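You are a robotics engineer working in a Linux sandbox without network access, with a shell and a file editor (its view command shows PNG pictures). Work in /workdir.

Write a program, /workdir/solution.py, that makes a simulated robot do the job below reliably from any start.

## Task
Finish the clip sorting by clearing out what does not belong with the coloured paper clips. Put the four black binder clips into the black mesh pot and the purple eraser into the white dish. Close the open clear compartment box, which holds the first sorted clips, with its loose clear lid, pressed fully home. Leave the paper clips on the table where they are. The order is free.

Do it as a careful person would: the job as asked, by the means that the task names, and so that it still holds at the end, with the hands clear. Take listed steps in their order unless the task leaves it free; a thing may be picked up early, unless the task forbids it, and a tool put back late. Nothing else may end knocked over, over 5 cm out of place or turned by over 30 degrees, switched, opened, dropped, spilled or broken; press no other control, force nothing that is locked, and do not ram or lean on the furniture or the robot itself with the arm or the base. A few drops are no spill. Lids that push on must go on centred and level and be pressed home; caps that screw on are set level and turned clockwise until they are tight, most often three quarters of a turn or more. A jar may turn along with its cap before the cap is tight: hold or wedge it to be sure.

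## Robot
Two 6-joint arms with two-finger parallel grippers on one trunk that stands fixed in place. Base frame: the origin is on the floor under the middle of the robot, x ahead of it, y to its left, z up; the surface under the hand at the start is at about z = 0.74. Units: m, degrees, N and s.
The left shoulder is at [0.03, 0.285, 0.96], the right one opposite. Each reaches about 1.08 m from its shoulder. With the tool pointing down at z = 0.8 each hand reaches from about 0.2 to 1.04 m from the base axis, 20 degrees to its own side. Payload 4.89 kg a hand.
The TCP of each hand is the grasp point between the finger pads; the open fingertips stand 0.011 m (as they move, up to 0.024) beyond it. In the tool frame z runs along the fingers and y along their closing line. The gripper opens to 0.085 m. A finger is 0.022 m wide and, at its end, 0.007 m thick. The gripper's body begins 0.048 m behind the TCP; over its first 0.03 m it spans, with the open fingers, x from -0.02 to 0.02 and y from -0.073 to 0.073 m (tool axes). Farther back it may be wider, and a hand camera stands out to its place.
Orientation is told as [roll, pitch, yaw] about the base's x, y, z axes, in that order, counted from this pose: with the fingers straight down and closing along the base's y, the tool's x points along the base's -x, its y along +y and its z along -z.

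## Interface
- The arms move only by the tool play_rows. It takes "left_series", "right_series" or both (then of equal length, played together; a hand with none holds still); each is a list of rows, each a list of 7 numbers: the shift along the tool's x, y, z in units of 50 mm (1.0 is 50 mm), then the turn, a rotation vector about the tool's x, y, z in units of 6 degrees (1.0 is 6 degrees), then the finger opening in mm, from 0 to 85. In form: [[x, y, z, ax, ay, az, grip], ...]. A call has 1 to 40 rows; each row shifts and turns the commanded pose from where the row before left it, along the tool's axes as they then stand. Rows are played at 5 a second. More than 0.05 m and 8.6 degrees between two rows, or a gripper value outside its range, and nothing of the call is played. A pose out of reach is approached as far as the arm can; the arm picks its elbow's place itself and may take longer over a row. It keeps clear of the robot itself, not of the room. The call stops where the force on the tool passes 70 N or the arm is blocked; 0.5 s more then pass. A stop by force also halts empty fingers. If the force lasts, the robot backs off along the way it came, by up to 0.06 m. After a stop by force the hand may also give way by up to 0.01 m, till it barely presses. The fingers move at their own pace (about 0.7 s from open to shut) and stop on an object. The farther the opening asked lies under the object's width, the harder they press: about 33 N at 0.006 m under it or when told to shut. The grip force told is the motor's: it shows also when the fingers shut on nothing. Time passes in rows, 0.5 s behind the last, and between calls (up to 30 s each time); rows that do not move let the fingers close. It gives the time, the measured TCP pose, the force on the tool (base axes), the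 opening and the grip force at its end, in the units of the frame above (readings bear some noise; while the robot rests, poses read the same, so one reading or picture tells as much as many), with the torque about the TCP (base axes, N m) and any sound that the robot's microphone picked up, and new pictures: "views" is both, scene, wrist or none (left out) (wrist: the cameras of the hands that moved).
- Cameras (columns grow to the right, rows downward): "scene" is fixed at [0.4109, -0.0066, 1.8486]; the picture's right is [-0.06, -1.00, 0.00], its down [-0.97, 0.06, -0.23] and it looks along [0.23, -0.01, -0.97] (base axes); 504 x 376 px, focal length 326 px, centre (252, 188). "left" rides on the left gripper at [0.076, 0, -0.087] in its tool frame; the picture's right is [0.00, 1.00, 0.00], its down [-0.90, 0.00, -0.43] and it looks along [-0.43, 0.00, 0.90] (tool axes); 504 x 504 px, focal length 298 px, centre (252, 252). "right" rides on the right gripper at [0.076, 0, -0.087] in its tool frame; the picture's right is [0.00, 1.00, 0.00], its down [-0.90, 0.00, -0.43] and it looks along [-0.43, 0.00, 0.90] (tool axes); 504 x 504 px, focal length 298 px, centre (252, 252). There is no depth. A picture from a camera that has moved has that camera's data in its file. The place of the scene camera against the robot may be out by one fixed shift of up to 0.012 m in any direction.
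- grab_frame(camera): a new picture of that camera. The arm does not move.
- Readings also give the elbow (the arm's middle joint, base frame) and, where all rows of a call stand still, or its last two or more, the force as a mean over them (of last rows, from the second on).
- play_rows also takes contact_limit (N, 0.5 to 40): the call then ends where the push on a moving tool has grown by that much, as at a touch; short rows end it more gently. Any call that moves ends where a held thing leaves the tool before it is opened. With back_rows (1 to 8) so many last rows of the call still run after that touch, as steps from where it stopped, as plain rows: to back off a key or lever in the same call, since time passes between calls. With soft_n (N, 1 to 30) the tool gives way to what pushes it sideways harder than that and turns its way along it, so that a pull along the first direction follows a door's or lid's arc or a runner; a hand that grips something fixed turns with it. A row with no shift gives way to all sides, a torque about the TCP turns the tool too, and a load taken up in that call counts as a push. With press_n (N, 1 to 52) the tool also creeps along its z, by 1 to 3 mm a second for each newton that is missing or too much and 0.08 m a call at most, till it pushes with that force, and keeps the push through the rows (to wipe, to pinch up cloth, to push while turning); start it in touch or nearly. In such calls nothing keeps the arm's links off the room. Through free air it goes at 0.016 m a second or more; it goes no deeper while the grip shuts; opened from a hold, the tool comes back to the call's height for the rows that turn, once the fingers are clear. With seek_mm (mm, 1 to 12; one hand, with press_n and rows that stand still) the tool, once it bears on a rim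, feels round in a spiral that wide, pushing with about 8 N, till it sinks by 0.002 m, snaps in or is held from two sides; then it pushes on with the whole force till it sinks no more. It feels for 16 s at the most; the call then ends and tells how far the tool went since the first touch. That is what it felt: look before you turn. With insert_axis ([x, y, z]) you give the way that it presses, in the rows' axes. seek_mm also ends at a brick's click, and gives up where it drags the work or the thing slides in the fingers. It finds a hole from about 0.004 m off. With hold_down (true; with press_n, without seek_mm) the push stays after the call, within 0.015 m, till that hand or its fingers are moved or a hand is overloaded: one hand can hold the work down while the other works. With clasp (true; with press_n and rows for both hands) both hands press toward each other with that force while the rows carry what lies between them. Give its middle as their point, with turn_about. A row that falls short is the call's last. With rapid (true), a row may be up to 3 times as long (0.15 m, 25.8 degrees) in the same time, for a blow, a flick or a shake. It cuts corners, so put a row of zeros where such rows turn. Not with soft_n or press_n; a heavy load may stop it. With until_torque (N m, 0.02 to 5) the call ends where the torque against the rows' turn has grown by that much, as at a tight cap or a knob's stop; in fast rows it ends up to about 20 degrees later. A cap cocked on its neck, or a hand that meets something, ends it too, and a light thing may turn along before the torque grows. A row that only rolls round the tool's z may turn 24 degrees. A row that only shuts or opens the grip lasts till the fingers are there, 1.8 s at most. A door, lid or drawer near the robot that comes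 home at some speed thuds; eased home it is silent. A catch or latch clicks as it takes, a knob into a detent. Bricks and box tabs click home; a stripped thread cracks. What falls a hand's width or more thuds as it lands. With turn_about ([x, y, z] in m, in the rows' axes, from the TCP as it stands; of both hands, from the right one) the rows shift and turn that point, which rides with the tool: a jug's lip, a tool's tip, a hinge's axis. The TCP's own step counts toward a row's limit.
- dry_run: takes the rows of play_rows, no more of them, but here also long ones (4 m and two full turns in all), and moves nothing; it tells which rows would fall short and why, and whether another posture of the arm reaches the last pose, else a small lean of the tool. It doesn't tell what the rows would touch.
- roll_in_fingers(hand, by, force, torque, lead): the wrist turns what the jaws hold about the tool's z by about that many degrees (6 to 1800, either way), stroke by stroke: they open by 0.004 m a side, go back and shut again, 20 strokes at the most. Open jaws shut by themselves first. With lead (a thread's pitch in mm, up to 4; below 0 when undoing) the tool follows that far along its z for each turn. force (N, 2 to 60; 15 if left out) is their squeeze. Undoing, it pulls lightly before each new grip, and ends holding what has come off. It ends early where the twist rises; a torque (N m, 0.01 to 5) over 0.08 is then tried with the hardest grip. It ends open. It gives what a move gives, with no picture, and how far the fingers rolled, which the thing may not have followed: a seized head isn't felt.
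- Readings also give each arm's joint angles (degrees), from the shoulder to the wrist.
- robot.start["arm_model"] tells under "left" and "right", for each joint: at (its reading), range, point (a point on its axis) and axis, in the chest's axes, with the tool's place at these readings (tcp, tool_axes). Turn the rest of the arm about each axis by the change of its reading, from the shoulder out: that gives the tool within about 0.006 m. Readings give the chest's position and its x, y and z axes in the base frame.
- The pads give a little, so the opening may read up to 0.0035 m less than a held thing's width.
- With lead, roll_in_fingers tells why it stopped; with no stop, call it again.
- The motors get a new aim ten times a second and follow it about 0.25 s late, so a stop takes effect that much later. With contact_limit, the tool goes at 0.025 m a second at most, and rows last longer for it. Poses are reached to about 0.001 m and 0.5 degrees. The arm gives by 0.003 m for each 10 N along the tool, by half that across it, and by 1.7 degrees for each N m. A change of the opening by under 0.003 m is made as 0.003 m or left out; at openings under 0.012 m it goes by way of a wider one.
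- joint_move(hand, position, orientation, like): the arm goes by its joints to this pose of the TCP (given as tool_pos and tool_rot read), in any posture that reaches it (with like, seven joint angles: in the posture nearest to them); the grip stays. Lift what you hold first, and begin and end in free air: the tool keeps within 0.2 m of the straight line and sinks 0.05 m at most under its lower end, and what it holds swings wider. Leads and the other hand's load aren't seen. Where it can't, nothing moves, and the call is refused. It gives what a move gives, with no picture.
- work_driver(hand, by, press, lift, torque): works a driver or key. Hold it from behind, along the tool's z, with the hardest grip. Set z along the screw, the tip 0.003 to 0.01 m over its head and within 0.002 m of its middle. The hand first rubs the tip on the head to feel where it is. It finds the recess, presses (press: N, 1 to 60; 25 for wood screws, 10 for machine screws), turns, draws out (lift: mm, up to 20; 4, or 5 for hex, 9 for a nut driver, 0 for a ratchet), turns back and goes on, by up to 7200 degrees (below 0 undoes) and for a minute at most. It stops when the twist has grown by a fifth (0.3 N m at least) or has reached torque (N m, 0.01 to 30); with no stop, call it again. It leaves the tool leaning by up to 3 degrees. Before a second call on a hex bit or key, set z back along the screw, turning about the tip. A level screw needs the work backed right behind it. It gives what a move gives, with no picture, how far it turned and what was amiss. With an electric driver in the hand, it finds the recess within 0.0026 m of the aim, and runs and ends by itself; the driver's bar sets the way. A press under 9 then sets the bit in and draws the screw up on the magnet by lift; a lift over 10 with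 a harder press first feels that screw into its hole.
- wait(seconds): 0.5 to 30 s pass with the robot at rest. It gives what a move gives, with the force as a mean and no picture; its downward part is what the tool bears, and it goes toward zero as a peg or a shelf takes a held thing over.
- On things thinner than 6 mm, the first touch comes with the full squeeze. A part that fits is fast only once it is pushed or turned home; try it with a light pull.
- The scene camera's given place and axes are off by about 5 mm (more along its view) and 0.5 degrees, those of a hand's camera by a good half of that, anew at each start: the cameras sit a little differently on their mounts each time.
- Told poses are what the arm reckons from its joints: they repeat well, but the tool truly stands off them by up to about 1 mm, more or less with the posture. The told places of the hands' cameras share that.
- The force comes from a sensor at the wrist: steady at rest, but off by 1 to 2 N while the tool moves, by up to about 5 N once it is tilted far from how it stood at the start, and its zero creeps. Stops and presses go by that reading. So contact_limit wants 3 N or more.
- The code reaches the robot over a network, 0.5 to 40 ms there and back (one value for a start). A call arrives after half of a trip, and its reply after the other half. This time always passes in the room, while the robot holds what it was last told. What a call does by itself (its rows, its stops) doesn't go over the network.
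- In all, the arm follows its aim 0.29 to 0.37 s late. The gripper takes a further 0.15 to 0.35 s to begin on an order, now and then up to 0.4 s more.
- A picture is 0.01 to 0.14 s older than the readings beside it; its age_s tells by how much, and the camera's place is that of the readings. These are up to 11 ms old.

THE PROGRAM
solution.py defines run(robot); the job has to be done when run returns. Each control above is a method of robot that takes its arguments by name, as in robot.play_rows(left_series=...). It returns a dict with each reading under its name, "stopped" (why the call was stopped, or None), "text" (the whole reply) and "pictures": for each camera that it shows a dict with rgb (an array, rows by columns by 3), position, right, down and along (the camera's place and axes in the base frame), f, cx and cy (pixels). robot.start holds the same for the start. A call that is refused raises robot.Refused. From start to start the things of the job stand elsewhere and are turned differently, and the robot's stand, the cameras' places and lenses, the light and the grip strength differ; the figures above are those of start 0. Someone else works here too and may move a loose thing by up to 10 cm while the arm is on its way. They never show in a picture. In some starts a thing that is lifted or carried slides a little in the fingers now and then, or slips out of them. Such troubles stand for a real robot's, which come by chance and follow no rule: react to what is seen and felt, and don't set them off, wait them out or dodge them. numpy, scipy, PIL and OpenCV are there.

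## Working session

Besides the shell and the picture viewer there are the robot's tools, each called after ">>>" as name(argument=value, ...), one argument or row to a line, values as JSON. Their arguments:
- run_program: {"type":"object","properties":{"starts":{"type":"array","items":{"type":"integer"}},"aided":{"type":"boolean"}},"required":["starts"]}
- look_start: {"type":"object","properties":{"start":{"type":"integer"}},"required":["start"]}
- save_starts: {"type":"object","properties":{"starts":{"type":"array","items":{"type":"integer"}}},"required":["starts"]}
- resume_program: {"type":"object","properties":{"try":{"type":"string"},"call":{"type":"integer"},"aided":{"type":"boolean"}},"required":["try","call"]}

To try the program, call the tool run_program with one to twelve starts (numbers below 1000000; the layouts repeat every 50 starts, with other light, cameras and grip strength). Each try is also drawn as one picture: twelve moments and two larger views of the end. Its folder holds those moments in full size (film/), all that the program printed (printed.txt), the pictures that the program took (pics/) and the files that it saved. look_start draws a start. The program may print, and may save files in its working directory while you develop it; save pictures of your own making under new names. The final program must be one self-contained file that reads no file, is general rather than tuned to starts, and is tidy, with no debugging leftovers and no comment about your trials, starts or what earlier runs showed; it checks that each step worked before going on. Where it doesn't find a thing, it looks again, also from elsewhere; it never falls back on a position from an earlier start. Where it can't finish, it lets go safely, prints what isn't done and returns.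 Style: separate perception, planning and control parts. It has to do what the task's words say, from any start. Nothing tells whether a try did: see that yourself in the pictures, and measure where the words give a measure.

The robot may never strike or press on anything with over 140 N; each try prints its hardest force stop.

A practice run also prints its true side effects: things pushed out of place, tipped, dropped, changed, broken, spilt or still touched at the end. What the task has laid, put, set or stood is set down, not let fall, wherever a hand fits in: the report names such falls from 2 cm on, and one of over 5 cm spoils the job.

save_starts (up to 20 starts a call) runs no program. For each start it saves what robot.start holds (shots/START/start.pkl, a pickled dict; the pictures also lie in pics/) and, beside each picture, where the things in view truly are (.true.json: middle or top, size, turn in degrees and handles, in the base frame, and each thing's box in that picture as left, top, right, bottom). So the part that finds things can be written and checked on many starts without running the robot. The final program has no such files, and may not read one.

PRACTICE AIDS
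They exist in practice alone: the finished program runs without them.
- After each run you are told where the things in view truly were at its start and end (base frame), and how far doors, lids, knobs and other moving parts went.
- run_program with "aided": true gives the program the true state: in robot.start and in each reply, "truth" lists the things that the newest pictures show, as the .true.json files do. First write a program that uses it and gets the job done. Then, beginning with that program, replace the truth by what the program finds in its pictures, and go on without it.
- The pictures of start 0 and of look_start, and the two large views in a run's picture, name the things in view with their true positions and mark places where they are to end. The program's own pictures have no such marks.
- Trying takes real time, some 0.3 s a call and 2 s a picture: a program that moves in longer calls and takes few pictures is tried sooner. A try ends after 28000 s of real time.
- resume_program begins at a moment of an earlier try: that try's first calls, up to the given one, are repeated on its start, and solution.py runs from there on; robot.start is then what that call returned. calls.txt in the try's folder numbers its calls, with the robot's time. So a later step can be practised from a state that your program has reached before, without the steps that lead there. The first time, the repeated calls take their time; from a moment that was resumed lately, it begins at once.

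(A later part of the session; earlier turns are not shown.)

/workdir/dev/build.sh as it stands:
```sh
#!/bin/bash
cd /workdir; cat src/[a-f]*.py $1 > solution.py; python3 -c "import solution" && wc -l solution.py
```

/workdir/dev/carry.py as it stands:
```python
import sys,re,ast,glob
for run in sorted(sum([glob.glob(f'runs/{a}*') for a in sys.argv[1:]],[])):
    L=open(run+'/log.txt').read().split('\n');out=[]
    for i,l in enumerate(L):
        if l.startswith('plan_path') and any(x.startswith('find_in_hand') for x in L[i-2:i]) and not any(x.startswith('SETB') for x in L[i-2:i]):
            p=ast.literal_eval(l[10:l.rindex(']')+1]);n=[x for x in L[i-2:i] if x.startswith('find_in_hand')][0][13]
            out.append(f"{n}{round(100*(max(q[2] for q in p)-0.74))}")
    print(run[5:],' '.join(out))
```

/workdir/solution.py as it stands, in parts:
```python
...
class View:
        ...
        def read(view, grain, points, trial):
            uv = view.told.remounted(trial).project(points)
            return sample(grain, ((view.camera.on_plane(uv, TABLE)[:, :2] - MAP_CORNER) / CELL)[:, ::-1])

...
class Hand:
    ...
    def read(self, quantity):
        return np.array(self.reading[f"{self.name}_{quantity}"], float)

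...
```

```bash
cd /workdir && cat src/c3_table.py src/d_plan.py
```

```text
ROOM_CELL = 5 * CELL
TALLEST = 0.44                              # nothing on the table is taken to be taller
GRAIN_BLEED = 0.035                         # how far matching grain seems to go on past the foot of a tall thing


@dataclass
class TableMap:
    """What a survey tells of the table, on a grid of ROOM_CELL."""
    room: np.ndarray            # signed distance to where tall things may stand
    bare: np.ndarray            # distance to the nearest thing on the table, or to its edge

    @staticmethod
    def cells(points):
        """Grid coordinates of points, one array for each axis."""
        return np.moveaxis((points[..., :2] - MAP_CORNER) / ROOM_CELL, -1, 0)

    def bare_around(self, points):
        return ndimage.map_coordinates(self.bare, self.cells(points), order=1)

    def room_around(self, points):
        aside = ndimage.map_coordinates(self.room, self.cells(points), order=1, mode="nearest")
        return box_distance(aside, points[..., 2] - TABLE - TALLEST)


def map_table(surveys):
    """Maps the table from each camera's views.

    Where two views agree on the grain, they see the table's top, and both lines of sight to it are free.
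    So is the robot's own place in front of the table. Small gaps in between are taken for low things.
    """
    points = MAP_POINTS[::5, ::5]
    tops = np.full(points.shape[:2], np.inf)
    top_seen, plain, sightings = np.zeros((3, *tops.shape))
    shares = np.linspace(0, 1, 80)[:, None, None]
    for views in surveys:
        grains = [view.grain(1.0) for view in views]
        agreed = np.zeros((len(views), *tops.shape), bool)
        for i, j in combinations(range(len(views)), 2):
            if np.linalg.norm(views[i].camera.pose.pos - views[j].camera.pose.pos) > 0.1:
                agreed[[i, j]] |= ndimage.binary_opening(likeness(grains[i], grains[j], 7)[::5, ::5] > 0.5, iterations=2)
        for view, (_, seen), sure in zip(views, grains, agreed):
            rays = (points[sure] * (1 - shares) + view.camera.pose.pos * shares).reshape(-1, 3)
            np.minimum.at(tops, tuple(np.int32(TableMap.cells(rays).round())), rays[:, 2] - TABLE)
            marks = np.maximum.reduce([view.colourless, view.white, view.purple, view.light_lines])
            plain += (seen * (cv2.dilate(view.from_above(marks), disc(2)) < 0.6))[::5, ::5]
            sightings += seen[::5, ::5]
            top_seen += sure
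    top_seen = ndimage.binary_fill_holes(ndimage.binary_closing(top_seen > 0, iterations=2))
    bare = ndimage.distance_transform_edt(top_seen & (plain > 0.5 * sightings)) * ROOM_CELL
    front = np.median(top_seen.argmax(0)[top_seen.any(0)]) if top_seen.any() else 0
    tops[:int(front) + 6] = 0
    unknown = tops > 0.25
    tall = ndimage.binary_propagation(ndimage.binary_opening(unknown, disc(6)), mask=unknown)
    room = ndimage.distance_transform_edt(~tall) - ndimage.distance_transform_edt(tall)
    return TableMap(room * ROOM_CELL - GRAIN_BLEED, bare)


# ====================================================================== planning

ROLL_LIMIT = np.radians(171)
LOW_CLUTTER = 0.03              # height left free for things that are not tracked
RELAY_COST = 3.0                # what a second grasp is worth, against crowded or stretched poses
SLIDE_COST, SLIDE = 4.0, 0.07    # the same for drawing a thing out of a tight place first, and how far it is drawn
GRASP_SLACK = 0.016             # how much wider than a thing the fingers come down
POT_DIP = 0.024                 # how far the fingertips fit into the pot
HOVER = 0.045                   # height of the last look before a grasp or a release


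class Arm:
    """Closed-form kinematics of one arm with its elbow up, measured from the robot's own model."""

    def __init__(self, model, chest):
        point, axis = np.array(model["point"]) + chest, np.array(model["axis"])
        normal, hinge = axis[1], axis[5]
        centre = point[5] + hinge * (hinge @ (point[6] - point[5]))
        self.base = np.array([*point[0, :2], point[1, 2]])
        self.side = np.sign(self.base[1])
        self.upper = np.linalg.norm(np.cross(point[3] - point[1], normal))
        self.fore = np.linalg.norm(np.cross(point[4] - point[3], normal))
        self.offset = normal @ (centre - point[0])
        self.wrist = abs(hinge @ (centre - point[4]))
        self.tool = np.linalg.norm(model["tcp"] + chest - centre)

    def _wrist_axes(self, pos, axis):
        centre = pos - self.tool * axis
        x, y = (centre - self.base)[:, :2].T
        heading = np.arctan2(y, x) - np.arcsin(np.clip(self.offset / np.hypot(x, y), -1, 1))
        normal = yawed(heading)[:, :, 1]
        return centre, normal, unit(np.cross(axis, normal))

    def roll(self, pos, rot):
        """Angle of the last joint."""
        hinge = self._wrist_axes(pos, rot[:, :, 2])[2]
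        return np.arctan2((hinge * rot[:, :, 1]).sum(1), -(hinge * rot[:, :, 0]).sum(1))

    def rotation(self, pos, axis, roll):
        """The tool's axes, given its pointing direction and the angle of the last joint."""
        hinge = self._wrist_axes(pos, axis)[2]
        x = -np.cos(roll)[:, None] * hinge - np.sin(roll)[:, None] * np.cross(axis, hinge)
        return np.stack([x, np.cross(axis, x), axis], axis=2)

    def links(self, pos, rot):
        """The elbow's bend (0 where out of reach) and balls that cover forearm and wrist."""
        centre, normal, hinge = self._wrist_axes(pos, rot[:, :, 2])
        inner = centre - self.wrist * hinge
        outer = inner - self.offset * normal
        span = np.linalg.norm(outer - self.base, axis=1, keepdims=True)
        line = (outer - self.base) / span
        cosine = (span[:, 0] ** 2 - self.upper ** 2 - self.fore ** 2) / (2 * self.upper * self.fore)
        along = (span ** 2 + self.upper ** 2 - self.fore ** 2) / (2 * span)
        rise = np.sqrt(np.maximum(self.upper ** 2 - along ** 2, 0))
        elbow = self.base + along * line + rise * np.cross(line, normal)
        forearm = [elbow + share * (outer - elbow) for share in (0.25, 0.5, 0.75)]
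        balls = np.stack(forearm + [outer + 0.01 * self.side * normal, inner, centre], axis=1)
        return np.arccos(np.clip(cosine, -1, 1)), np.dstack([balls, np.full(balls.shape[:2], 0.05)])


@dataclass
class Space:
    """What is known of the room: the map of the table and the things on it."""
    table: TableMap
    things: list

    def without(self, *things):
        return Space(self.table, [thing for thing in self.things if thing not in things])

    def all(self, shape):
        return [thing for thing in self.things if thing.shape is shape]

    def one(self, shape):
        return next(iter(self.all(shape)), None)

    def gap(self, balls):
        """Least distance from each set of balls to the things."""
        posts = np.array([post for thing in self.things for post in thing.posts()])
        if not len(posts):
            return np.ones(len(balls))
        aside = np.linalg.norm(balls[..., None, :2] - posts[:, :2], axis=-1) - posts[:, 2]
        above = balls[..., None, 2] - posts[:, 3]
        return (box_distance(aside, above) - balls[..., None, 3]).min((-1, -2))


def carried(balls, pos, rot):
    """Balls given in the tool frame, at each of the poses."""
    centres = np.einsum("nij,kj->nki", rot, balls[:, :3]) + pos[:, None]
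    return np.dstack([centres, np.broadcast_to(balls[:, 3], centres.shape[:2])])


def shortfall(value, wanted, scale):
    return (np.maximum(wanted - value, 0) / scale) ** 2


def pose_cost(arm, space, pos, rot, fingers, finger_room=0.005):
    """How unwelcome each tool pose is: infinite where the arm cannot take it or would hit something.

    fingers are the balls that cover the fingers and their load; they want finger_room around them.
    """
    cost = np.full(len(pos), np.inf)
    bend, links = arm.links(pos, rot)
    some = (bend > np.radians(9)) & (abs(arm.roll(pos, rot)) < ROLL_LIMIT)
    if some.any():
        opening = 2 * (fingers[0, 1] - fingers[0, 3])
        rest = np.concatenate([carried(hand_balls(opening), pos[some], rot[some]), links[some]], axis=1)
        finger_gap, rest_gap = space.gap(carried(fingers, pos[some], rot[some])), space.gap(rest)
        height = (rest[..., 2] - rest[..., 3]).min(1) - TABLE
        room = (space.table.room_around(rest[..., :3]) - rest[..., 3]).min(1)
        total = (shortfall(bend[some], np.radians(30), np.radians(15))
                 + shortfall(finger_gap, finger_room, 0.6 * finger_room) + shortfall(rest_gap, 0.025, 0.01)
                 + shortfall(height, LOW_CLUTTER, 0.006) + shortfall(room, 0.045, 0.018))
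        cost[some] = np.where((finger_gap > -0.002) & (rest_gap > 0.004) & (height > 0.015), total, np.inf)
    return cost


def stay_cost(arm, space, pos, rot, opening, hover=HOVER):
    """The cost of coming down to each pose from the look above it."""
    return np.maximum(*(pose_cost(arm, space, pos + rise * UP, rot, finger_balls(opening)) for rise in (0, hover)))


def reach_cost(arm, space, pos, rot, opening):
    """The same for an empty hand, which looks with its fingers wide open."""
    look = pose_cost(arm, space, pos + HOVER * UP, rot, finger_balls(FULL_OPENING))
    return np.maximum(stay_cost(arm, space, pos, rot, opening), look)


def upright(yaw):
    """The tool pointing down; at yaw 0 the camera is on the robot's side."""
    return yawed(yaw) @ np.diag([-1.0, 1.0, -1.0])


def leaning(yaws, leans, tips=(0.0,)):
    """Tool axes for all mixes of yaw, lean about the closing line, and tipping of that line."""
    yaw, lean, tip = np.array(list(product(yaws, leans, tips))).T
    return upright(yaw) @ turn(np.outer(tip, [1, 0, 0])) @ turn(np.outer(lean, [0, 1, 0])), lean, tip


@dataclass
class Grasp:
    arm: Arm
    pose: Pose
    width: float
    cost: float
    load: Thing                 # the thing, with its pose in the tool frame

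    @property
    def opening(self):
        return min(self.width + GRASP_SLACK, FULL_OPENING)

    @property
    def load_balls(self):
        return np.column_stack([self.load.points, np.zeros(len(self.load.points))])


def lid_grasps(arm, space, lid):
    """All ways to take the lid by its long sides, square to it, with the fingertips just above its lower edge."""
    found = []
    for off_centre, yaw in product((0, -0.02, 0.02), (0, np.pi)):
        hold = Pose(np.array([off_centre, 0, tip_reach(LID_WIDTH) + 0.001]), upright(yaw))
        pose = lid.pose @ hold
        cost = reach_cost(arm, space, pose.pos[None], pose.rot[None], LID_WIDTH + GRASP_SLACK)[0]
        found.append(Grasp(arm, pose, LID_WIDTH, cost + 100 * abs(off_centre), Thing(LID, hold.inverse())))
    return found


def grasps(arm, space, thing):
    """All ways for an arm to pinch a small thing, with the fingertips just clear of what it lies on."""
    floor, top = thing.points[:, 2].min(), thing.points[:, 2].max()
    pad = cuboid(np.linspace(-0.01, 0.01, 9), [0], np.linspace(-0.03, 0, 16))
    found = []
    for grip in thing.shape.grips:
        point, axis = thing.pose.apply(grip.point), thing.pose.rot @ grip.axis
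        if abs(axis[2]) > 0.3:
            continue
        yaw = np.arctan2(-axis[0], axis[1])
        rot, lean, tip = leaning([yaw, yaw + np.pi], np.radians(np.arange(-45, 46, 5)), np.radians([-10, 0, 10]))
        balls = carried(finger_balls(grip.width), np.zeros((len(rot), 3)), rot)
        height = max(floor + 0.003, point[2] - 0.008) - (balls[..., 2] - balls[..., 3]).min(1)
        pads = np.einsum("nij,kj->nki", rot, pad + [0, 0, tip_reach(grip.width)])
        touching = 1e-6 + (pads[..., 2] + height[:, None] < min(top, 2 * point[2] - floor))
        patch = (pads * touching[..., None]).sum(1) / touching.sum(1)[:, None]
        pos = np.column_stack([point[:2] - patch[:, :2], height])
        opening = min(grip.width + GRASP_SLACK, FULL_OPENING)
        cost = (reach_cost(arm, space, pos, rot, opening) + grip.cost
                + (lean / np.radians(30)) ** 2 + (tip * grip.width / 0.003) ** 2)
        for i in np.flatnonzero(np.isfinite(cost)):
            pose = Pose(pos[i], rot[i])
            found.append(Grasp(arm, pose, grip.width, cost[i], Thing(thing.shape, pose.inverse() @ thing.pose)))
    return found


def cheapest(pos, rot, cost):
    best = np.argmin(cost)
    return Pose(pos[best], rot[best]), cost[best]


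ALL_YAWS = np.radians(np.arange(0, 360, 7.5))


def into_pot(space, grasp, rots=None):
    """The tool upright with the load in the pot's mouth, as deep as the fingers fit, and its cost."""
    outline = np.vstack([grasp.load_balls, finger_balls(grasp.width + 0.005)])
    shifts = cuboid(np.arange(-0.03, 0.03, 0.001), np.arange(-0.015, 0.015, 0.001), [0])
    spread = (np.linalg.norm(outline[:, :2] - shifts[:, None, :2], axis=2) + outline[:, 3]).max(1)
    rot = upright(ALL_YAWS) if rots is None else rots
    height = POT_HEIGHT - POT_DIP + tip_reach(grasp.width)
    pos = space.one(POT).pose.pos + height * UP - rot @ shifts[spread.argmin()]
    cost = stay_cost(grasp.arm, space.without(*space.things), pos, rot, grasp.width, hover=0.06)
    return cheapest(pos, rot, cost + shortfall(POT_INNER_RADIUS - spread.min(), 0.002, 0.002)
                    + roll_change(grasp, pos, rot))


def roll_change(grasp, pos, rot):
    """A slight preference for turning the wrist little on the way."""
    before = grasp.arm.roll(grasp.pose.pos[None], grasp.pose.rot[None])
    return 0.05 * abs(grasp.arm.roll(pos, rot) - before)


def set_down(grasp, rot, xy, floor):
    """Tool places that put the middle of the load over xy with its lowest point on the floor."""
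    points = np.einsum("nij,kj->nki", rot, grasp.load.points)
    middle = (points.min(1) + points.max(1)) / 2
    return np.column_stack([xy - middle[:, :2], floor - points[..., 2].min(1)])


def over_dish(dish, balls):
    """How far each set of balls has to rise to be clear of the dish."""
    out, radius = np.linalg.norm(balls[..., :2] - dish.xy, axis=2), balls[..., 3]
    rise = TABLE + np.interp(out + radius / 2, *DISH_PROFILE) + radius - balls[..., 2]
    return np.where(out - radius < DISH_RADIUS + 0.003, rise, -np.inf).max(1)


def into_dish(space, grasp, rots=None):
    """The tool's pose with the load about level and just short of resting in the dish, and its cost."""
    dish = space.one(DISH)
    rot = leaning(ALL_YAWS, np.radians(np.arange(-60, 21, 5)))[0] if rots is None else rots
    slope = np.arcsin(abs((rot @ grasp.load.pose.rot)[:, 2, 0]).clip(0, 1))
    level = slope <= max(np.radians(25), slope.min())
    rot, slope = rot[level], slope[level]
    pos = set_down(grasp, rot, dish.xy, TABLE)
    pos += np.outer(over_dish(dish, carried(grasp.load_balls, pos, rot)), UP)
    hand = np.vstack([finger_balls(grasp.width + 0.006), hand_balls(grasp.width + 0.006)])
    fall = (over_dish(dish, carried(hand, pos, rot)) + 0.002).clip(0)
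    pos += np.outer(fall, UP)
    return cheapest(pos, rot, stay_cost(grasp.arm, space.without(dish), pos, rot, grasp.width) + (fall / 0.007) ** 2
                    + (slope / np.radians(12)) ** 2 + roll_change(grasp, pos, rot))


def onto_box(space, grasp, rots=None):
    """The tool's pose with the lid home on the box, turned as little as need be, and its cost."""
    box = space.one(BOX)
    homes = [box.pose @ Pose(LID_HOME * UP, yawed(yaw)) @ grasp.load.pose.inverse() for yaw in (0, np.pi)]
    pos, rot = np.array([home.pos for home in homes]), np.array([home.rot for home in homes])
    before = grasp.pose.rot if rots is None else rots[0]
    turning = [2 * angle_between(before, home.rot) for home in homes]
    return cheapest(pos, rot, stay_cost(grasp.arm, space.without(box), pos, rot, grasp.opening) + turning)


def at_corner(home, corner, dip, outward, height):
    """The lid off its home: one corner (a pair of signs) dipped by a share, shifted toward it, and raised."""
    pivot = np.array([*(corner * [BOX_LENGTH / 2, BOX_WIDTH / 2]), LID_DEPTH])
    rot = turn(dip * np.radians([-5.5 * corner[1], 3 * corner[0], 0]))
    return home @ Pose(pivot - rot @ pivot + [*(outward * corner), height], rot)


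def onto_table(space, grasp, spot):
    """The tool's pose with the load lying at a spot, and its cost. Small things are best left pointing ahead."""
    rot = yawed(ALL_YAWS) @ grasp.load.shape.settled(grasp.pose @ grasp.load.pose).rot @ grasp.load.pose.rot.T
    pos = set_down(grasp, rot, spot, TABLE)
    across = abs((rot @ grasp.load.pose.rot)[:, 1, 0]) * (grasp.load.shape is not LID)
    return cheapest(pos, rot, stay_cost(grasp.arm, space, pos, rot, grasp.opening) + roll_change(grasp, pos, rot)
                    + 0.5 * across)


def free_spot(arms, space, near):
    """A bare place on the table that all the arms reach with ease, as close to a point as may be."""
    pos = MAP_POINTS[::10, ::10].reshape(-1, 3) + 0.025 * UP
    bare = space.table.bare_around(pos)
    pos, bare = pos[bare > 0.03], bare[bare > 0.03]
    if not len(pos):
        return None
    bare = np.minimum(bare, space.gap(np.column_stack([pos - 0.025 * UP, 0 * bare])[:, None]))
    cost = shortfall(bare, 0.07, 0.012) + 4 * np.linalg.norm(pos[:, :2] - near, axis=1)
    for arm in arms:
        cost += stay_cost(arm, space, pos, upright(np.zeros(len(pos))), FULL_OPENING)
    return pos[cost.argmin(), :2] if np.isfinite(cost.min()) else None


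@dataclass
class Plan:
    grasp: Grasp = None
    cost: float = np.inf
    relay_spot: np.ndarray = None       # where the thing is set down for a new grasp, if it has to be
    slide: np.ndarray = None            # the shift by which it is drawn under the shut fingers, if it has to be


def best_plan(options, deliver):
    best = Plan()
    for grasp in sorted(options, key=lambda grasp: grasp.cost):
        if grasp.cost >= best.cost:
            break
        best = min(best, Plan(grasp, grasp.cost + deliver(grasp)[1]), key=lambda plan: plan.cost)
    return best


def plan_transfer(arms, space, thing, deliver, may_relay=True):
    """The best way to take a thing to its goal: with one grasp, or with two by way of a free spot."""
    space = space.without(thing)
    propped = thing.shape is LID and thing.pose.pos[2] > TABLE + 0.003
    around = space.without(*space.all(BOX)) if propped else space
    options = [grasp for arm in arms for grasp in (lid_grasps if thing.shape is LID else grasps)(arm, around, thing)]
    direct = Plan() if propped else best_plan(options, lambda grasp: deliver(space, grasp))
    spot = free_spot(arms, space, thing.xy) if may_relay and direct.cost > RELAY_COST else None
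    if spot is None:
        return direct
    first = best_plan(options, lambda grasp: onto_table(space, grasp, spot))
    if first.cost + RELAY_COST >= direct.cost:
        return direct
    laid = Thing(thing.shape, onto_table(space, first.grasp, spot)[0] @ first.grasp.load.pose)
    total = first.cost + RELAY_COST + plan_transfer(arms, space, laid, deliver, may_relay=False).cost
    return Plan(first.grasp, total, spot) if total < direct.cost else direct


def plan_slide(arms, space, thing):
    """The best way to draw a thing onto bare table, with the tips of the shut fingers on top of it."""
    space = space.without(thing)
    shifts = SLIDE * yawed(ALL_YAWS)[:, :, 0]
    outline = np.column_stack([thing.points, np.zeros(len(thing.points))])
    gaps = [space.gap(outline + share * np.pad(shifts, ((0, 0), (0, 1)))[:, None]) for share in (0, 0.2, 0.5, 1)]
    crowding = (shortfall(np.min(gaps, axis=0), np.minimum(gaps[0], 0.01), 0.001) + shortfall(gaps[-1], 0.06, 0.03)
                + shortfall(space.table.bare_around(thing.pose.pos + shifts), 0.04, 0.02))
    shift = shifts[crowding.argmin()]
    rot, lean, tip = leaning(ALL_YAWS[::2], np.radians(np.arange(-45, 46, 9)), np.radians([-20, 0, 20]))
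    tips = carried(finger_balls(0.0), np.zeros((len(rot), 3)), rot)
    lowest = tips[..., 2:3] < tips[..., 2:3].min(1, keepdims=True) + 0.001
    touch = (tips[..., :3] * lowest).sum(1) / lowest.sum(1) - 0.004 * UP
    pos = np.array([*thing.xy, thing.points[:, 2].max()]) - touch
    best = Plan()
    for arm in arms:
        cost = np.maximum(reach_cost(arm, space, pos, rot, 0.0), stay_cost(arm, space, pos + shift, rot, 0.0))
        pose, cost = cheapest(pos, rot, cost + (lean ** 2 + 2 * tip ** 2) / np.radians(40) ** 2 + crowding.min())
        if cost < best.cost:
            best = Plan(Grasp(arm, pose, 0.0, cost, Thing(thing.shape, pose.inverse() @ thing.pose)), cost, slide=shift)
    return best


def plan_pick(arms, space, thing, deliver):
    """What to do first with a thing: take it as it lies, or draw it clear."""
    plan = plan_transfer(arms, space, thing, deliver)
    slide = plan_slide(arms, space, thing) if plan.cost > SLIDE_COST else Plan()
    if slide.cost + SLIDE_COST >= plan.cost:
        return plan
    drawn = Thing(thing.shape, thing.pose.shifted(slide.slide))
    slide.cost += SLIDE_COST + plan_transfer(arms, space.without(thing), drawn, deliver).cost
    return slide if slide.cost < plan.cost else plan


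def between(arm, start, goal, shares):
    """Places and axes on the way between two poses. The wrist rolls the way that stays within its range."""
    pos, rot = np.array([start.pos, goal.pos]), np.array([start.rot, goal.rot])
    mix = np.column_stack([1 - shares, shares])
    return mix @ pos, arm.rotation(mix @ pos, unit(mix @ rot[:, :, 2]), mix @ arm.roll(pos, rot))


def path_cost(arm, space, keys, fingers, loaded):
    """Short paths are preferred, well clear of the pot; loads are carried low, over bare table."""
    shares = np.linspace(0.1, 1, 10)
    pos, rot = map(np.concatenate, zip(*(between(arm, a, b, shares) for a, b in zip(keys, keys[1:]))))
    crowding = pose_cost(arm, space, pos, rot, fingers, finger_room=0.018).clip(0, 1000)
    rate = np.full(len(pos), 3.0)
    for pot in space.all(POT):
        rate += 20 * (np.linalg.norm(pos[:, :2] - pot.xy, axis=1) < 0.2) * (pos[:, 2] < TABLE + POT_HEIGHT + 0.035)
    if loaded:
        rate += 20 * shortfall(space.table.bare_around(pos), 0.04, 0.04) + 15 * (pos[:, 2] - TABLE)
    steps = np.diff(pos, axis=0, prepend=keys[0].pos[None]) * [1, 1, 0.3]
    return crowding.max() + crowding.mean() + rate @ np.linalg.norm(steps, axis=1)


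def plan_path(arm, space, start, goal, opening, grasp=None):
    """Poses that lead to a goal: straight, or by two points between which the wrist turns."""
    fingers = np.vstack([finger_balls(opening)] + ([grasp.load_balls] if grasp else []))
    line = (goal.pos - start.pos) * [1, 1, 0]
    aside = np.cross(UP, line) / (np.linalg.norm(line) + 0.01)
    inward = unit((arm.base * [1, 0, 0] - start.pos - line / 2) * [1, 1, 0])
    detours = [k * aside for k in (0, -0.08, 0.08, -0.16, 0.16)] + [0.1 * inward, 0.2 * inward]
    ends = np.array([start.pos, goal.pos])
    rots = np.array([start.rot, goal.rot])
    rolls = arm.roll(ends, rots)
    paths = [[start, goal]]
    profiles = [(shares, (height, height)) for shares in ((0, 1), (0.3, 0.7)) for height in (0, 0.1, 0.15, 0.24, 0.34)]
    profiles += [((share, share + 0.12), (0, goal.pos[2] - TABLE)) for share in (0.3, 0.5)]
    for (shares, heights), detour in product(profiles, detours):
        vias = start.pos + np.outer(shares, line) + detour
        vias[:, 2] = np.maximum(TABLE + np.array(heights), ends[:, 2].min())
        paths.append([start, *map(Pose, vias, arm.rotation(vias, rots[:, :, 2], rolls)), goal])
    return min(paths, key=lambda keys: path_cost(arm, space, keys, fingers, grasp is not None))[1:]


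def timed(arm, start, goal, longest_shift, widest_turn):
    """Poses, one for each row, that ease from start to goal."""
    rot = between(arm, start, goal, np.linspace(0, 1, 13))[1]
    swing = 12 * max(angle_between(a, b) for a, b in zip(rot, rot[1:]))
    count = int(np.ceil(1.5 * max(np.linalg.norm(goal.pos - start.pos) / longest_shift, swing / widest_turn, 1e-3)))
    time = np.arange(1, count + 1) / count
    return [Pose(*pose) for pose in zip(*between(arm, start, goal, time ** 2 * (3 - 2 * time)))]


def overview(x, y, height, yaw=0.0, lean=0.0):
    return Pose(np.array([x, y, TABLE + height]), upright(np.radians(yaw)) @ turn([0, np.radians(lean), 0]))


def survey_poses(side, round_):
    """Poses from which one hand sees its half of the table from all sides; they differ from round to round."""
    ahead, inward = [(0, 0), (0.03, 0.06), (-0.04, 0.03)][round_ % 3]
    return [overview(0.40, 0.36 * side, 0.48), overview(0.56, 0.32 * side, 0.48)] + [
        overview(x + ahead, (y - inward) * side, height, yaw * side, lean)
        for x, y, height, yaw, lean in [(0.62, 0.13, 0.34, 0, 0), (0.79, 0.11, 0.34, 0, 0), (0.84, 0.11, 0.34, 0, -15),
                                        (0.72, 0.11, 0.36, 90, 0), (0.54, 0.14, 0.24, -80, 0), (0.43, 0.16, 0.34, 0, 0)]]


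def parked(side):
    return overview(0.34, 0.42 * side, 0.46)
```

```bash
cd /workdir && cat src/e_control.py src/f_job.py
```

```text
# ======================================================================= control

ROW_TIME, ROW_SHIFT, ROW_TURN, MOST_ROWS = 0.2, 0.05, np.radians(6), 40
FREE_SPEED, CARRY_SPEED, NEAR_SPEED = 0.22, 0.14, 0.06
TURN_SPEED = np.radians(38)


class Setback(Exception):
    """A step did not work out; the job has to look again and try anew."""


class Hand:
    """One arm with its gripper and its camera."""

    def __init__(self, robot, name):
        self.robot, self.name = robot, name
        self.arm = Arm(robot.start["arm_model"][name], np.array(robot.start["chest position"]))
        self.reading = robot.start
        self.aim = self.pose                # the commanded pose, from which rows go on
        self.opening = FULL_OPENING         # as asked
        self.grasp = None                   # while it holds something
        self.mount_error = np.zeros(6)
        self.snapped = False                # whether a snap was heard while it pressed on something

    def read(self, quantity):
        return np.array(self.reading[f"{self.name}_{quantity}"], float)

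    @property
    def pose(self):
        rot = Rotation.from_euler("xyz", self.read("tool_rot"), degrees=True).as_matrix()
        return Pose(self.read("tool_pos"), rot @ upright(0.0))

    @property
    def width(self):
        return float(self.read("gripper_width"))

    @property
    def load(self):
        """The held thing where it is now."""
        return Thing(self.grasp.load.shape, self.pose @ self.grasp.load.pose)

    def miss(self, goal):
        return np.linalg.norm(self.pose.pos - goal.pos) + 0.05 * angle_between(self.pose.rot, goal.rot)

    def _call(self, control, **arguments):
        try:
            return control(**arguments)
        except self.robot.Refused as refusal:
            raise Setback(f"the robot refused a call: {refusal}") from refusal

    def look(self):
        picture = self._call(self.robot.grab_frame, camera=self.name)["pictures"][self.name]
        return View(picture, self.pose, self.width).corrected(self.mount_error)

    def _play(self, steps, **options):
        """Plays steps given in the tool's own frame, and tells whether they all ran."""
        rows = [[*(step.pos / ROW_SHIFT).tolist(), *(Rotation.from_matrix(step.rot).as_rotvec() / ROW_TURN).tolist(),
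                 1000 * float(self.opening)] for step in steps]
        for first in range(0, len(rows), MOST_ROWS):
            series = {f"{self.name}_series": rows[first:first + MOST_ROWS]}
            self.reading = self._call(self.robot.play_rows, **series, **options)
            self.aim = reduce(Pose.__matmul__, steps[first:first + MOST_ROWS], self.aim)
            if self.reading["stopped"] or "press_n" in options or self.miss(self.aim) > 0.003:
                self.aim = self.pose
            if options:
                self.snapped |= bool(re.search(r"^heard.*snap", self.reading["text"], re.MULTILINE))
            if self.grasp and self.width < self.grasp.width - 0.005:
                raise Setback(f"the {self.grasp.load.shape.name} slipped from the fingers")
            if self.reading["stopped"]:
                return False
        return True

    def _steps(self, goals, speed):
        poses = [self.aim]
        for goal in goals:
            poses += timed(self.arm, poses[-1], goal, speed * ROW_TIME, TURN_SPEED * ROW_TIME)
        return [before.inverse() @ after for before, after in zip(poses, poses[1:])]

    def move(self, *goals, speed=NEAR_SPEED, tolerance=0.002):
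        """Goes through the poses and makes sure that it has come to the last."""
        for _ in range(3):
            if not self._play(self._steps(goals, speed)):
                raise Setback(f"the {self.name} arm was stopped: {self.reading['stopped']}")
            if not tolerance < self.miss(goals[-1]) < 0.03:
                break
            self.aim, goals, speed = self.pose, goals[-1:], NEAR_SPEED
        if self.miss(goals[-1]) > tolerance + 0.004:
            raise Setback(f"the {self.name} arm fell short of its pose")

    def rise(self, height, speed=NEAR_SPEED):
        self.move(self.pose.raised(height), speed=speed, tolerance=0.006)

    def feel(self, goal, force=4.0, speed=0.025):
        """Creeps toward a pose, and tells whether it touched something on the way."""
        return not self._play(self._steps([goal], speed), contact_limit=force)

    def press(self, force):
        """Pushes along the fingers."""
        self._play([STILL] * 6, press_n=force)

    def set_opening(self, opening):
        self.opening = np.clip(opening, 0, FULL_OPENING)
        self._play([STILL] * 2)

    def close_on(self, grasp):
        """Shuts the fingers, and tells whether they stopped at the width of the thing."""
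        self.set_opening(grasp.width - 0.009)
        if abs(self.width - grasp.width) < 0.0035:
            self.grasp = grasp
        return self.grasp is not None

    def let_go(self, spread):
        self.grasp = None
        self.set_opening(self.width + spread)


# =========================================================================== job

MOST_STEPS, MOST_SETBACKS, MOST_SEARCHES = 36, 6, 3
SURE_CLIP, SURE_LID = 0.76, 0.85        # scores from which a fit is believed without more ado
ABOVE_ALL = TABLE + POT_HEIGHT + 0.06   # from here the hand can go sideways whatever has happened


class Job:
    """Looks, takes the next step that is open, and looks again after every setback."""

    def __init__(self, robot):
        self.hands = [Hand(robot, "left"), Hand(robot, "right")]
        self.space = None
        self.surveys = 0
        self.lookalikes = None          # what resembles a clip but is none
        self.eraser_in_dish = False
        self.clips_out = CLIP_COUNT     # how many are not yet in the pot
        self.setbacks = {LID: 0, CLIP: 0, ERASER: 0}

    @property
    def lid_home(self):
        return any(hand.snapped for hand in self.hands)

    # ------------------------------------------------------------------ looking

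    def survey(self):
        """Both hands look the table over, and all that is known of it is worked out anew."""
        self.surveys += 1
        surveys = []
        for hand in self.hands:
            self.use(hand)
            first, *others = survey_poses(hand.arm.side, self.surveys - 1)
            self.withdraw(hand, first)
            views = [hand.look()]
            for pose in others:
                hand.move(pose, speed=FREE_SPEED, tolerance=0.01)
                views.append(hand.look())
            if not hand.mount_error.any():
                hand.mount_error = mount_error(views[2:])
            surveys.append([view.corrected(hand.mount_error) for view in views])
        self.space = Space(map_table(surveys), [])
        self.take_stock([view for views in surveys for view in views])

    def take_stock(self, views):
        things = self.space.things
        for shape, count in ((POT, 4), (DISH, 4), (BOX, 8)):
            things += self.candidates(shape, views, count)[:1]
        self.eraser_in_dish = any(eraser_lies_in(dish, views) for dish in self.space.all(DISH))
        if not self.eraser_in_dish:
            things += self.candidates(ERASER, views, 4)[:1]
        if not self.lid_home:
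            things += self.lids(views)[:1]
        opaque = [thing for thing in things if thing.shape in (POT, DISH, ERASER)]
        clips = self.candidates(CLIP, [view.without(*opaque) for view in views], 14)
        if self.lookalikes is None:
            self.lookalikes = clips[CLIP_COUNT:]
        clips = [clip for clip in clips
                 if not any(clip.distance(other) < 0.02 and clip.score < other.score + 0.15 for other in self.lookalikes)]
        self.clips_out = min(max(self.clips_out, sum(clip.score > SURE_CLIP for clip in clips)), CLIP_COUNT)
        things += clips[:self.clips_out]

    def candidates(self, shape, views, count):
        """Things of a shape, best first. A fit counts for less far from the other things or in unseen corners."""
        found = search(shape, views, count)
        middle = np.mean([thing.xy for thing in self.space.things] or [(0.7, 0.0)], axis=0)
        for thing in found:
            thing.score -= max(np.linalg.norm(thing.xy - middle) - 0.55, 0)
            if self.space.table.room_around(thing.pose.pos[None]) < 0:
                thing.score -= 0.3
        return sorted((thing for thing in found if thing.score > shape.least_score), key=lambda thing: -thing.score)

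    def lids(self, views):
        """Fits of the lid, best first. If it does not clearly lie on the table, it may have fallen onto the box."""
        boxes = self.space.all(BOX)
        found = [lid for lid in self.candidates(LID, views, 12) if all(lid.distance(box) > 0.05 for box in boxes)]
        if not any(lid.score > SURE_LID for lid in found):
            found += [lid_on_box(box, views) for box in boxes]
        return sorted((lid for lid in found if lid.score > LID.least_score), key=lambda lid: -lid.score)

    def look(self, hand):
        """Takes a picture, and from it how the load sits in the fingers."""
        view = hand.look()
        if hand.grasp:
            behind = self.space.all(BOX) if hand.grasp.load.shape is LID else []
            load = find_in_hand(hand.grasp.load, view.without(*behind))
            if load.score > (0.45 if load.shape is LID else 0.35):
                hand.grasp.load = load
        return view

    def sighting(self, hand, thing):
        """The thing as a new picture shows it, or None."""
        view = self.look(hand)
        others = [other for other in self.space.without(thing).things if other.shape in (CLIP, ERASER, POT)]
        return find_again(thing, [view], others + ([hand.load] if hand.grasp else []))

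    def confirm(self, hand, thing):
        """Looks at a thing from close by, and from higher up if need be. Tells whether it is where it was."""
        seen = self.sighting(hand, thing)
        if seen is None:
            self.travel(hand, hand.pose.raised(0.15), tolerance=0.05)
            seen = self.sighting(hand, thing)
        if seen is None:
            raise Setback(f"the {thing.shape.name} is not where it was")
        stayed = seen.offset(thing) < 0.008
        thing.pose = seen.pose
        return stayed

    # ------------------------------------------------------------------- moving

    def use(self, hand):
        """Gets the other arm out of the way."""
        for other in self.hands:
            if other is not hand:
                self.withdraw(other, parked(other.arm.side))

    def withdraw(self, hand, goal):
        """Takes an empty hand to a pose high over the table."""
        if np.linalg.norm(hand.pose.pos - goal.pos) < 0.02:
            return
        hand.opening = FULL_OPENING
        if self.space:
            self.travel(hand, goal, tolerance=0.01)
        else:
            hand.move(hand.pose.raised(goal.pos[2] - hand.pose.pos[2]), speed=FREE_SPEED, tolerance=np.inf)
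            hand.move(goal, speed=FREE_SPEED, tolerance=0.01)

    def travel(self, hand, goal, tolerance=0.003):
        path = plan_path(hand.arm, self.space, hand.pose, goal, max(hand.opening, hand.width), hand.grasp)
        hand.move(*path, speed=CARRY_SPEED if hand.grasp else FREE_SPEED, tolerance=tolerance)

    def pick(self, thing, deliver):
        """Takes a thing up the way its goal needs, after moving it to a better place if need be. Returns the hand."""
        for _ in range(7):
            plan = plan_pick([hand.arm for hand in self.hands], self.space, thing, deliver)
            if plan.grasp is None:
                raise Setback(f"the {thing.shape.name} cannot be reached")
            grasp = plan.grasp
            hand = next(hand for hand in self.hands if hand.arm is grasp.arm)
            self.use(hand)
            hand.opening = FULL_OPENING
            self.travel(hand, grasp.pose.raised(HOVER))
            if not self.confirm(hand, thing):
                continue
            grasp.pose = thing.pose @ grasp.load.pose.inverse()
            if plan.slide is not None:
                self.draw_clear(hand, thing, plan)
                continue
            self.take(hand, thing, grasp)
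            if plan.relay_spot is None:
                return hand
            thing = self.lay_down(hand, plan.relay_spot)
        raise Setback(f"the {thing.shape.name} does not stay where it can be taken")

    def draw_clear(self, hand, thing, plan):
        hand.set_opening(0.0)
        hand.move(plan.grasp.pose.raised(0.015))
        if not hand.feel(plan.grasp.pose.raised(-0.008), force=3, speed=0.01):
            raise Setback(f"the fingertips did not come down on the {thing.shape.name}")
        hand.move(hand.pose.raised(-0.0015), tolerance=0.004)
        start = hand.pose
        hand.feel(hand.aim.shifted(plan.slide), force=15)
        thing.pose = thing.pose.shifted((hand.pose.pos - start.pos) * [1, 1, 0])
        hand.rise(HOVER)

    def take(self, hand, thing, grasp):
        hand.opening = grasp.opening
        hand.move(grasp.pose.raised(0.026))
        self.descend(hand, grasp)
        grasp.pose = hand.pose
        grasp.load.pose = grasp.pose.inverse() @ thing.pose
        if not hand.close_on(grasp):
            raise Setback(f"the fingers missed the {thing.shape.name}")
        self.space.things.remove(thing)
        hand.rise(HOVER)
        if thing.shape is LID:
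            self.check_lid_in_hand(hand)
        else:
            self.look(hand)

    def check_lid_in_hand(self, hand):
        """Makes sure that the fingers hold the lid as planned, and not the box that it may have lain on."""
        box, view = self.space.one(BOX), self.look(hand)
        if box.distance(hand.load) < 0.05:
            seen = find_again(box, [view], [hand.load])
            if seen is None or seen.distance(box) > 0.015:
                hand.feel(hand.grasp.pose.raised(-0.003))
                hand.let_go(GRASP_SLACK)
                raise Setback("the box may have come up with the lid")
        if not hand.grasp.load.score:
            raise Setback("the lid is not seen in the fingers")

    def descend(self, hand, grasp):
        """Brings the open fingers down beside a thing. For the flat lid, the table is felt for."""
        depth = tips_depth(grasp.pose.rot, grasp.width)
        growth = depth - tips_depth(grasp.pose.rot, grasp.opening)
        deeper = 0.0
        if grasp.load.shape is LID:
            deeper = growth + 0.004 if grasp.pose.pos[2] - depth < TABLE + 0.004 else 0.002
        touched = hand.feel(grasp.pose.raised(-deeper), speed=0.015)
        if touched and hand.pose.pos[2] > grasp.pose.pos[2] + 0.003:
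            raise Setback(f"a finger met something beside the {grasp.load.shape.name}")
        if touched:
            hand.move(hand.pose.raised(growth + 0.0012))

    def bring(self, hand, target, deliver, hover):
        """Carries the load over its target until a look shows both as planned. Returns the pose to go down to."""
        for _ in range(5):
            goal, cost = deliver(self.space, hand.grasp)
            if not np.isfinite(cost):
                raise Setback(f"the {target.shape.name} cannot be reached")
            self.travel(hand, goal.raised(hover))
            if self.confirm(hand, target):
                return deliver(self.space, hand.grasp, goal.rot[None])[0]
        raise Setback(f"the {target.shape.name} does not stay in one place")

    def lay_down(self, hand, spot=None):
        """Sets the load down on the table: at a spot, or else right under the hand. Returns it as it lies."""
        if spot is not None:
            goal, cost = onto_table(self.space, hand.grasp, spot)
            if np.isfinite(cost):
                self.travel(hand, goal.raised(HOVER))
        hand.feel(hand.pose.raised(TABLE - 0.004 - hand.load.points[:, 2].min()))
        laid = Thing(hand.load.shape, hand.load.shape.settled(hand.load.pose))
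        self.space.things.append(laid)
        hand.let_go(GRASP_SLACK - 0.004)
        hand.rise(HOVER)
        return laid

    # -------------------------------------------------------------------- steps

    def seat_lid(self, hand, home, corner):
        """Hooks the lid over a corner of the box, which lines the two up, and levels it. Tells whether it sits."""
        def tool(dip, outward, height):
            return at_corner(home, corner, dip, outward, height) @ hand.grasp.load.pose.inverse()

        hand.move(tool(1, 0.0025, 0.008))
        if not hand.feel(tool(1, 0.0025, -0.006), force=3, speed=0.005):
            return False
        height = hand.pose.pos[2] - tool(1, 0.0025, 0).pos[2] + 0.0014
        hand.move(tool(1, 0.0025, height), tool(1, -0.0015, height), speed=0.006)
        if hand.feel(tool(0, -0.0045, height), speed=0.003):
            return False
        touched = hand.feel(hand.pose.raised(-0.005), force=3, speed=0.005)
        return touched and hand.pose.pos[2] < tool(0, 0, height).pos[2] + 0.0017

    def close_box(self, lid):
        box = self.space.one(BOX)
        hand = self.pick(lid, onto_box)
        force = 23
        for corner in np.array([(1, 1), (-1, -1), (1, -1), (-1, 1), (1, 1)]):
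            goal = self.bring(hand, box, onto_box, 0.028)
            if self.seat_lid(hand, goal @ hand.grasp.load.pose, corner):
                hand.press(force)
                force += 4
            if self.lid_home:
                break
            hand.rise(0.028)
        else:
            raise Setback("the lid does not snap on")
        box.pose = BOX.settled(hand.load.pose)
        hand.let_go(GRASP_SLACK)
        hand.rise(HOVER)

    def clip_into_pot(self, clip):
        pot = self.space.one(POT)
        hand = self.pick(clip, into_pot)
        for _ in range(3):
            hover = POT_DIP + 0.02 + max(hand.grasp.load.points[:, 2].max() - tip_reach(hand.grasp.width), 0)
            goal = self.bring(hand, pot, into_pot, hover)
            hand.move(goal.raised(hover))
            hand.feel(goal, force=3)
            seen = self.sighting(hand, pot)
            if hand.pose.pos[2] < goal.pos[2] + 0.008 and seen and seen.distance(pot) < 0.012:
                break
            hand.rise(hover)
        else:
            raise Setback("the binder clip does not go into the pot's mouth")
        hand.let_go(0.005)
        self.clips_out -= 1
        hand.move(goal.raised(hover), tolerance=0.004)

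    def eraser_into_dish(self, eraser):
        dish = self.space.one(DISH)
        hand = self.pick(eraser, into_dish)
        goal = self.bring(hand, dish, into_dish, 0.035)
        hand.move(goal.raised(0.018))
        hand.feel(goal, force=3, speed=0.015)
        hand.let_go(0.006)
        hand.rise(0.035)
        hand.set_opening(FULL_OPENING)
        self.eraser_in_dish = eraser_lies_in(dish, [hand.look()])
        if not self.eraser_in_dish:
            raise Setback("the eraser is not seen in the dish")

    # ----------------------------------------------------------------- the whole

    def next_step(self):
        """The next thing to move and the step that does it. The lid goes first, so nothing can fall into the box."""
        for shape, target, step in ((LID, BOX, self.close_box), (CLIP, POT, self.clip_into_pot),
                                    (ERASER, DISH, self.eraser_into_dish)):
            if self.space.all(shape) and self.space.all(target) and self.setbacks[shape] < MOST_SETBACKS:
                return min(self.space.all(shape), key=self.space.one(target).distance), step
        return None, None

    def work(self):
        """Takes steps for as long as the last survey shows any, and tells whether there was one."""
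        for count in range(MOST_STEPS):
            thing, step = self.next_step()
            if step is None:
                return count > 0
            try:
                step(thing)
            except Setback:
                self.setbacks[thing.shape] += 1
                raise
        return True

    def recover(self, hand):
        """Frees a hand after a setback: what it still holds is set down, and it goes straight up."""
        if hand.grasp and hand.width < hand.grasp.width - 0.005:
            over_pot = any(hand.load.distance(pot) < POT_INNER_RADIUS for pot in self.space.all(POT))
            self.clips_out -= over_pot and hand.load.shape is CLIP
            hand.grasp = None
        if hand.grasp:
            with suppress(Setback):
                hand.rise(HOVER)
                self.lay_down(hand, free_spot([hand.arm], self.space, hand.pose.pos[:2]))
        with suppress(Setback):
            if hand.grasp:
                self.lay_down(hand)
        hand.grasp = None
        with suppress(Setback):
            if hand.pose.pos[2] < ABOVE_ALL:
                hand.let_go(0.005)
                hand.rise(ABOVE_ALL - hand.pose.pos[2])

    def left_to_do(self):
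        return [text for text, undone in (("the box is not closed", not self.lid_home),
                                          (f"binder clips not known to be in the pot: {self.clips_out}", self.clips_out),
                                          ("the eraser is not in the dish", not self.eraser_in_dish)) if undone]

    def run(self):
        """Surveys and works in turn, until a survey shows the job done or several show nothing more to try."""
        fruitless = 0
        while self.surveys < MOST_STEPS // 2 and fruitless < (MOST_SEARCHES if self.left_to_do() else 1):
            try:
                self.survey()
                fruitless = 0 if self.work() else fruitless + 1
            except Setback as setback:
                print(f"Looking again, since {setback}.")
                fruitless = 0
                for hand in self.hands:
                    self.recover(hand)
        for hand in self.hands:
            with suppress(Setback):
                self.withdraw(hand, parked(hand.arm.side))
        print("Not done: " + "; ".join(self.left_to_do()) + "." if self.left_to_do() else "The job is done.")


def run(robot):
    Job(robot).run()
```

```bash
cd /workdir && cp -r src /workdir/dev/src_backup_ctx$(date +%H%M) && dev/build.sh && awk 'length>120{print FILENAME": "FNR": "length}' src/*.py; python3 - <<'E'
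import re,ast,collections
s=open('solution.py').read()
t=ast.parse(s)
names=set()
for n in ast.walk(t):
    if isinstance(n,(ast.FunctionDef,ast.ClassDef)): names.add(n.name)
    if isinstance(n,ast.Name) and isinstance(n.ctx,ast.Store): names.add(n.id)
    if isinstance(n,ast.Attribute) and isinstance(n.ctx,ast.Store): names.add(n.attr)
    if isinstance(n,ast.arg): names.add(n.arg)
    if isinstance(n,(ast.Import,ast.ImportFrom)):
        for a in n.names: names.add(a.name)
for n in sorted(names):
    c=len(re.findall(r'\b'+n+r'\b',s))
    if c<2: print('once',n)
E
python3 -m pyflakes solution.py 2>&1 | head; python3 -m pycodestyle --max-line-length=120 solution.py 2>&1 | head; python3 dev/carry.py 024 | tail -30
```

```text
1660 solution.py
src/c2_fit.py: 87: 122
src/c3_table.py: 42: 121
src/d_plan.py: 419: 121
src/f_job.py: 58: 122
src/f_job.py: 339: 121
once CAMERA_IN_TOOL
once numpy
python3.13: No module named pyflakes
python3.13: No module named pycodestyle
024_start100 l7 b15 b15 b15 b15 e7 e8
024_start101 
024_start102 l6 b14 b15 b15 b15 e7 e8
024_start103 l7 l7 b15 b15 b15 b16 e8
024_start104 l6 b15 b15 b15 b15 e8
024_start106 l6 b15 b15 b15 b15 e8
024_start107 l6 l6 b15 b14 b14 b15 b16 e7 e8 e8
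024_start108 l7 b15 b15 b14 b15 e7 e8
024_start109 l6 b15 b14 b15 b15 e7 e8
024_start110 l6 b14 b15 b15 b15 b16 e8
024_start111 l7 l6 l7 b15 b15 b14 b16 b15 e8 e8
024_start112 l7 b15 b15 b15 b15 e8
```

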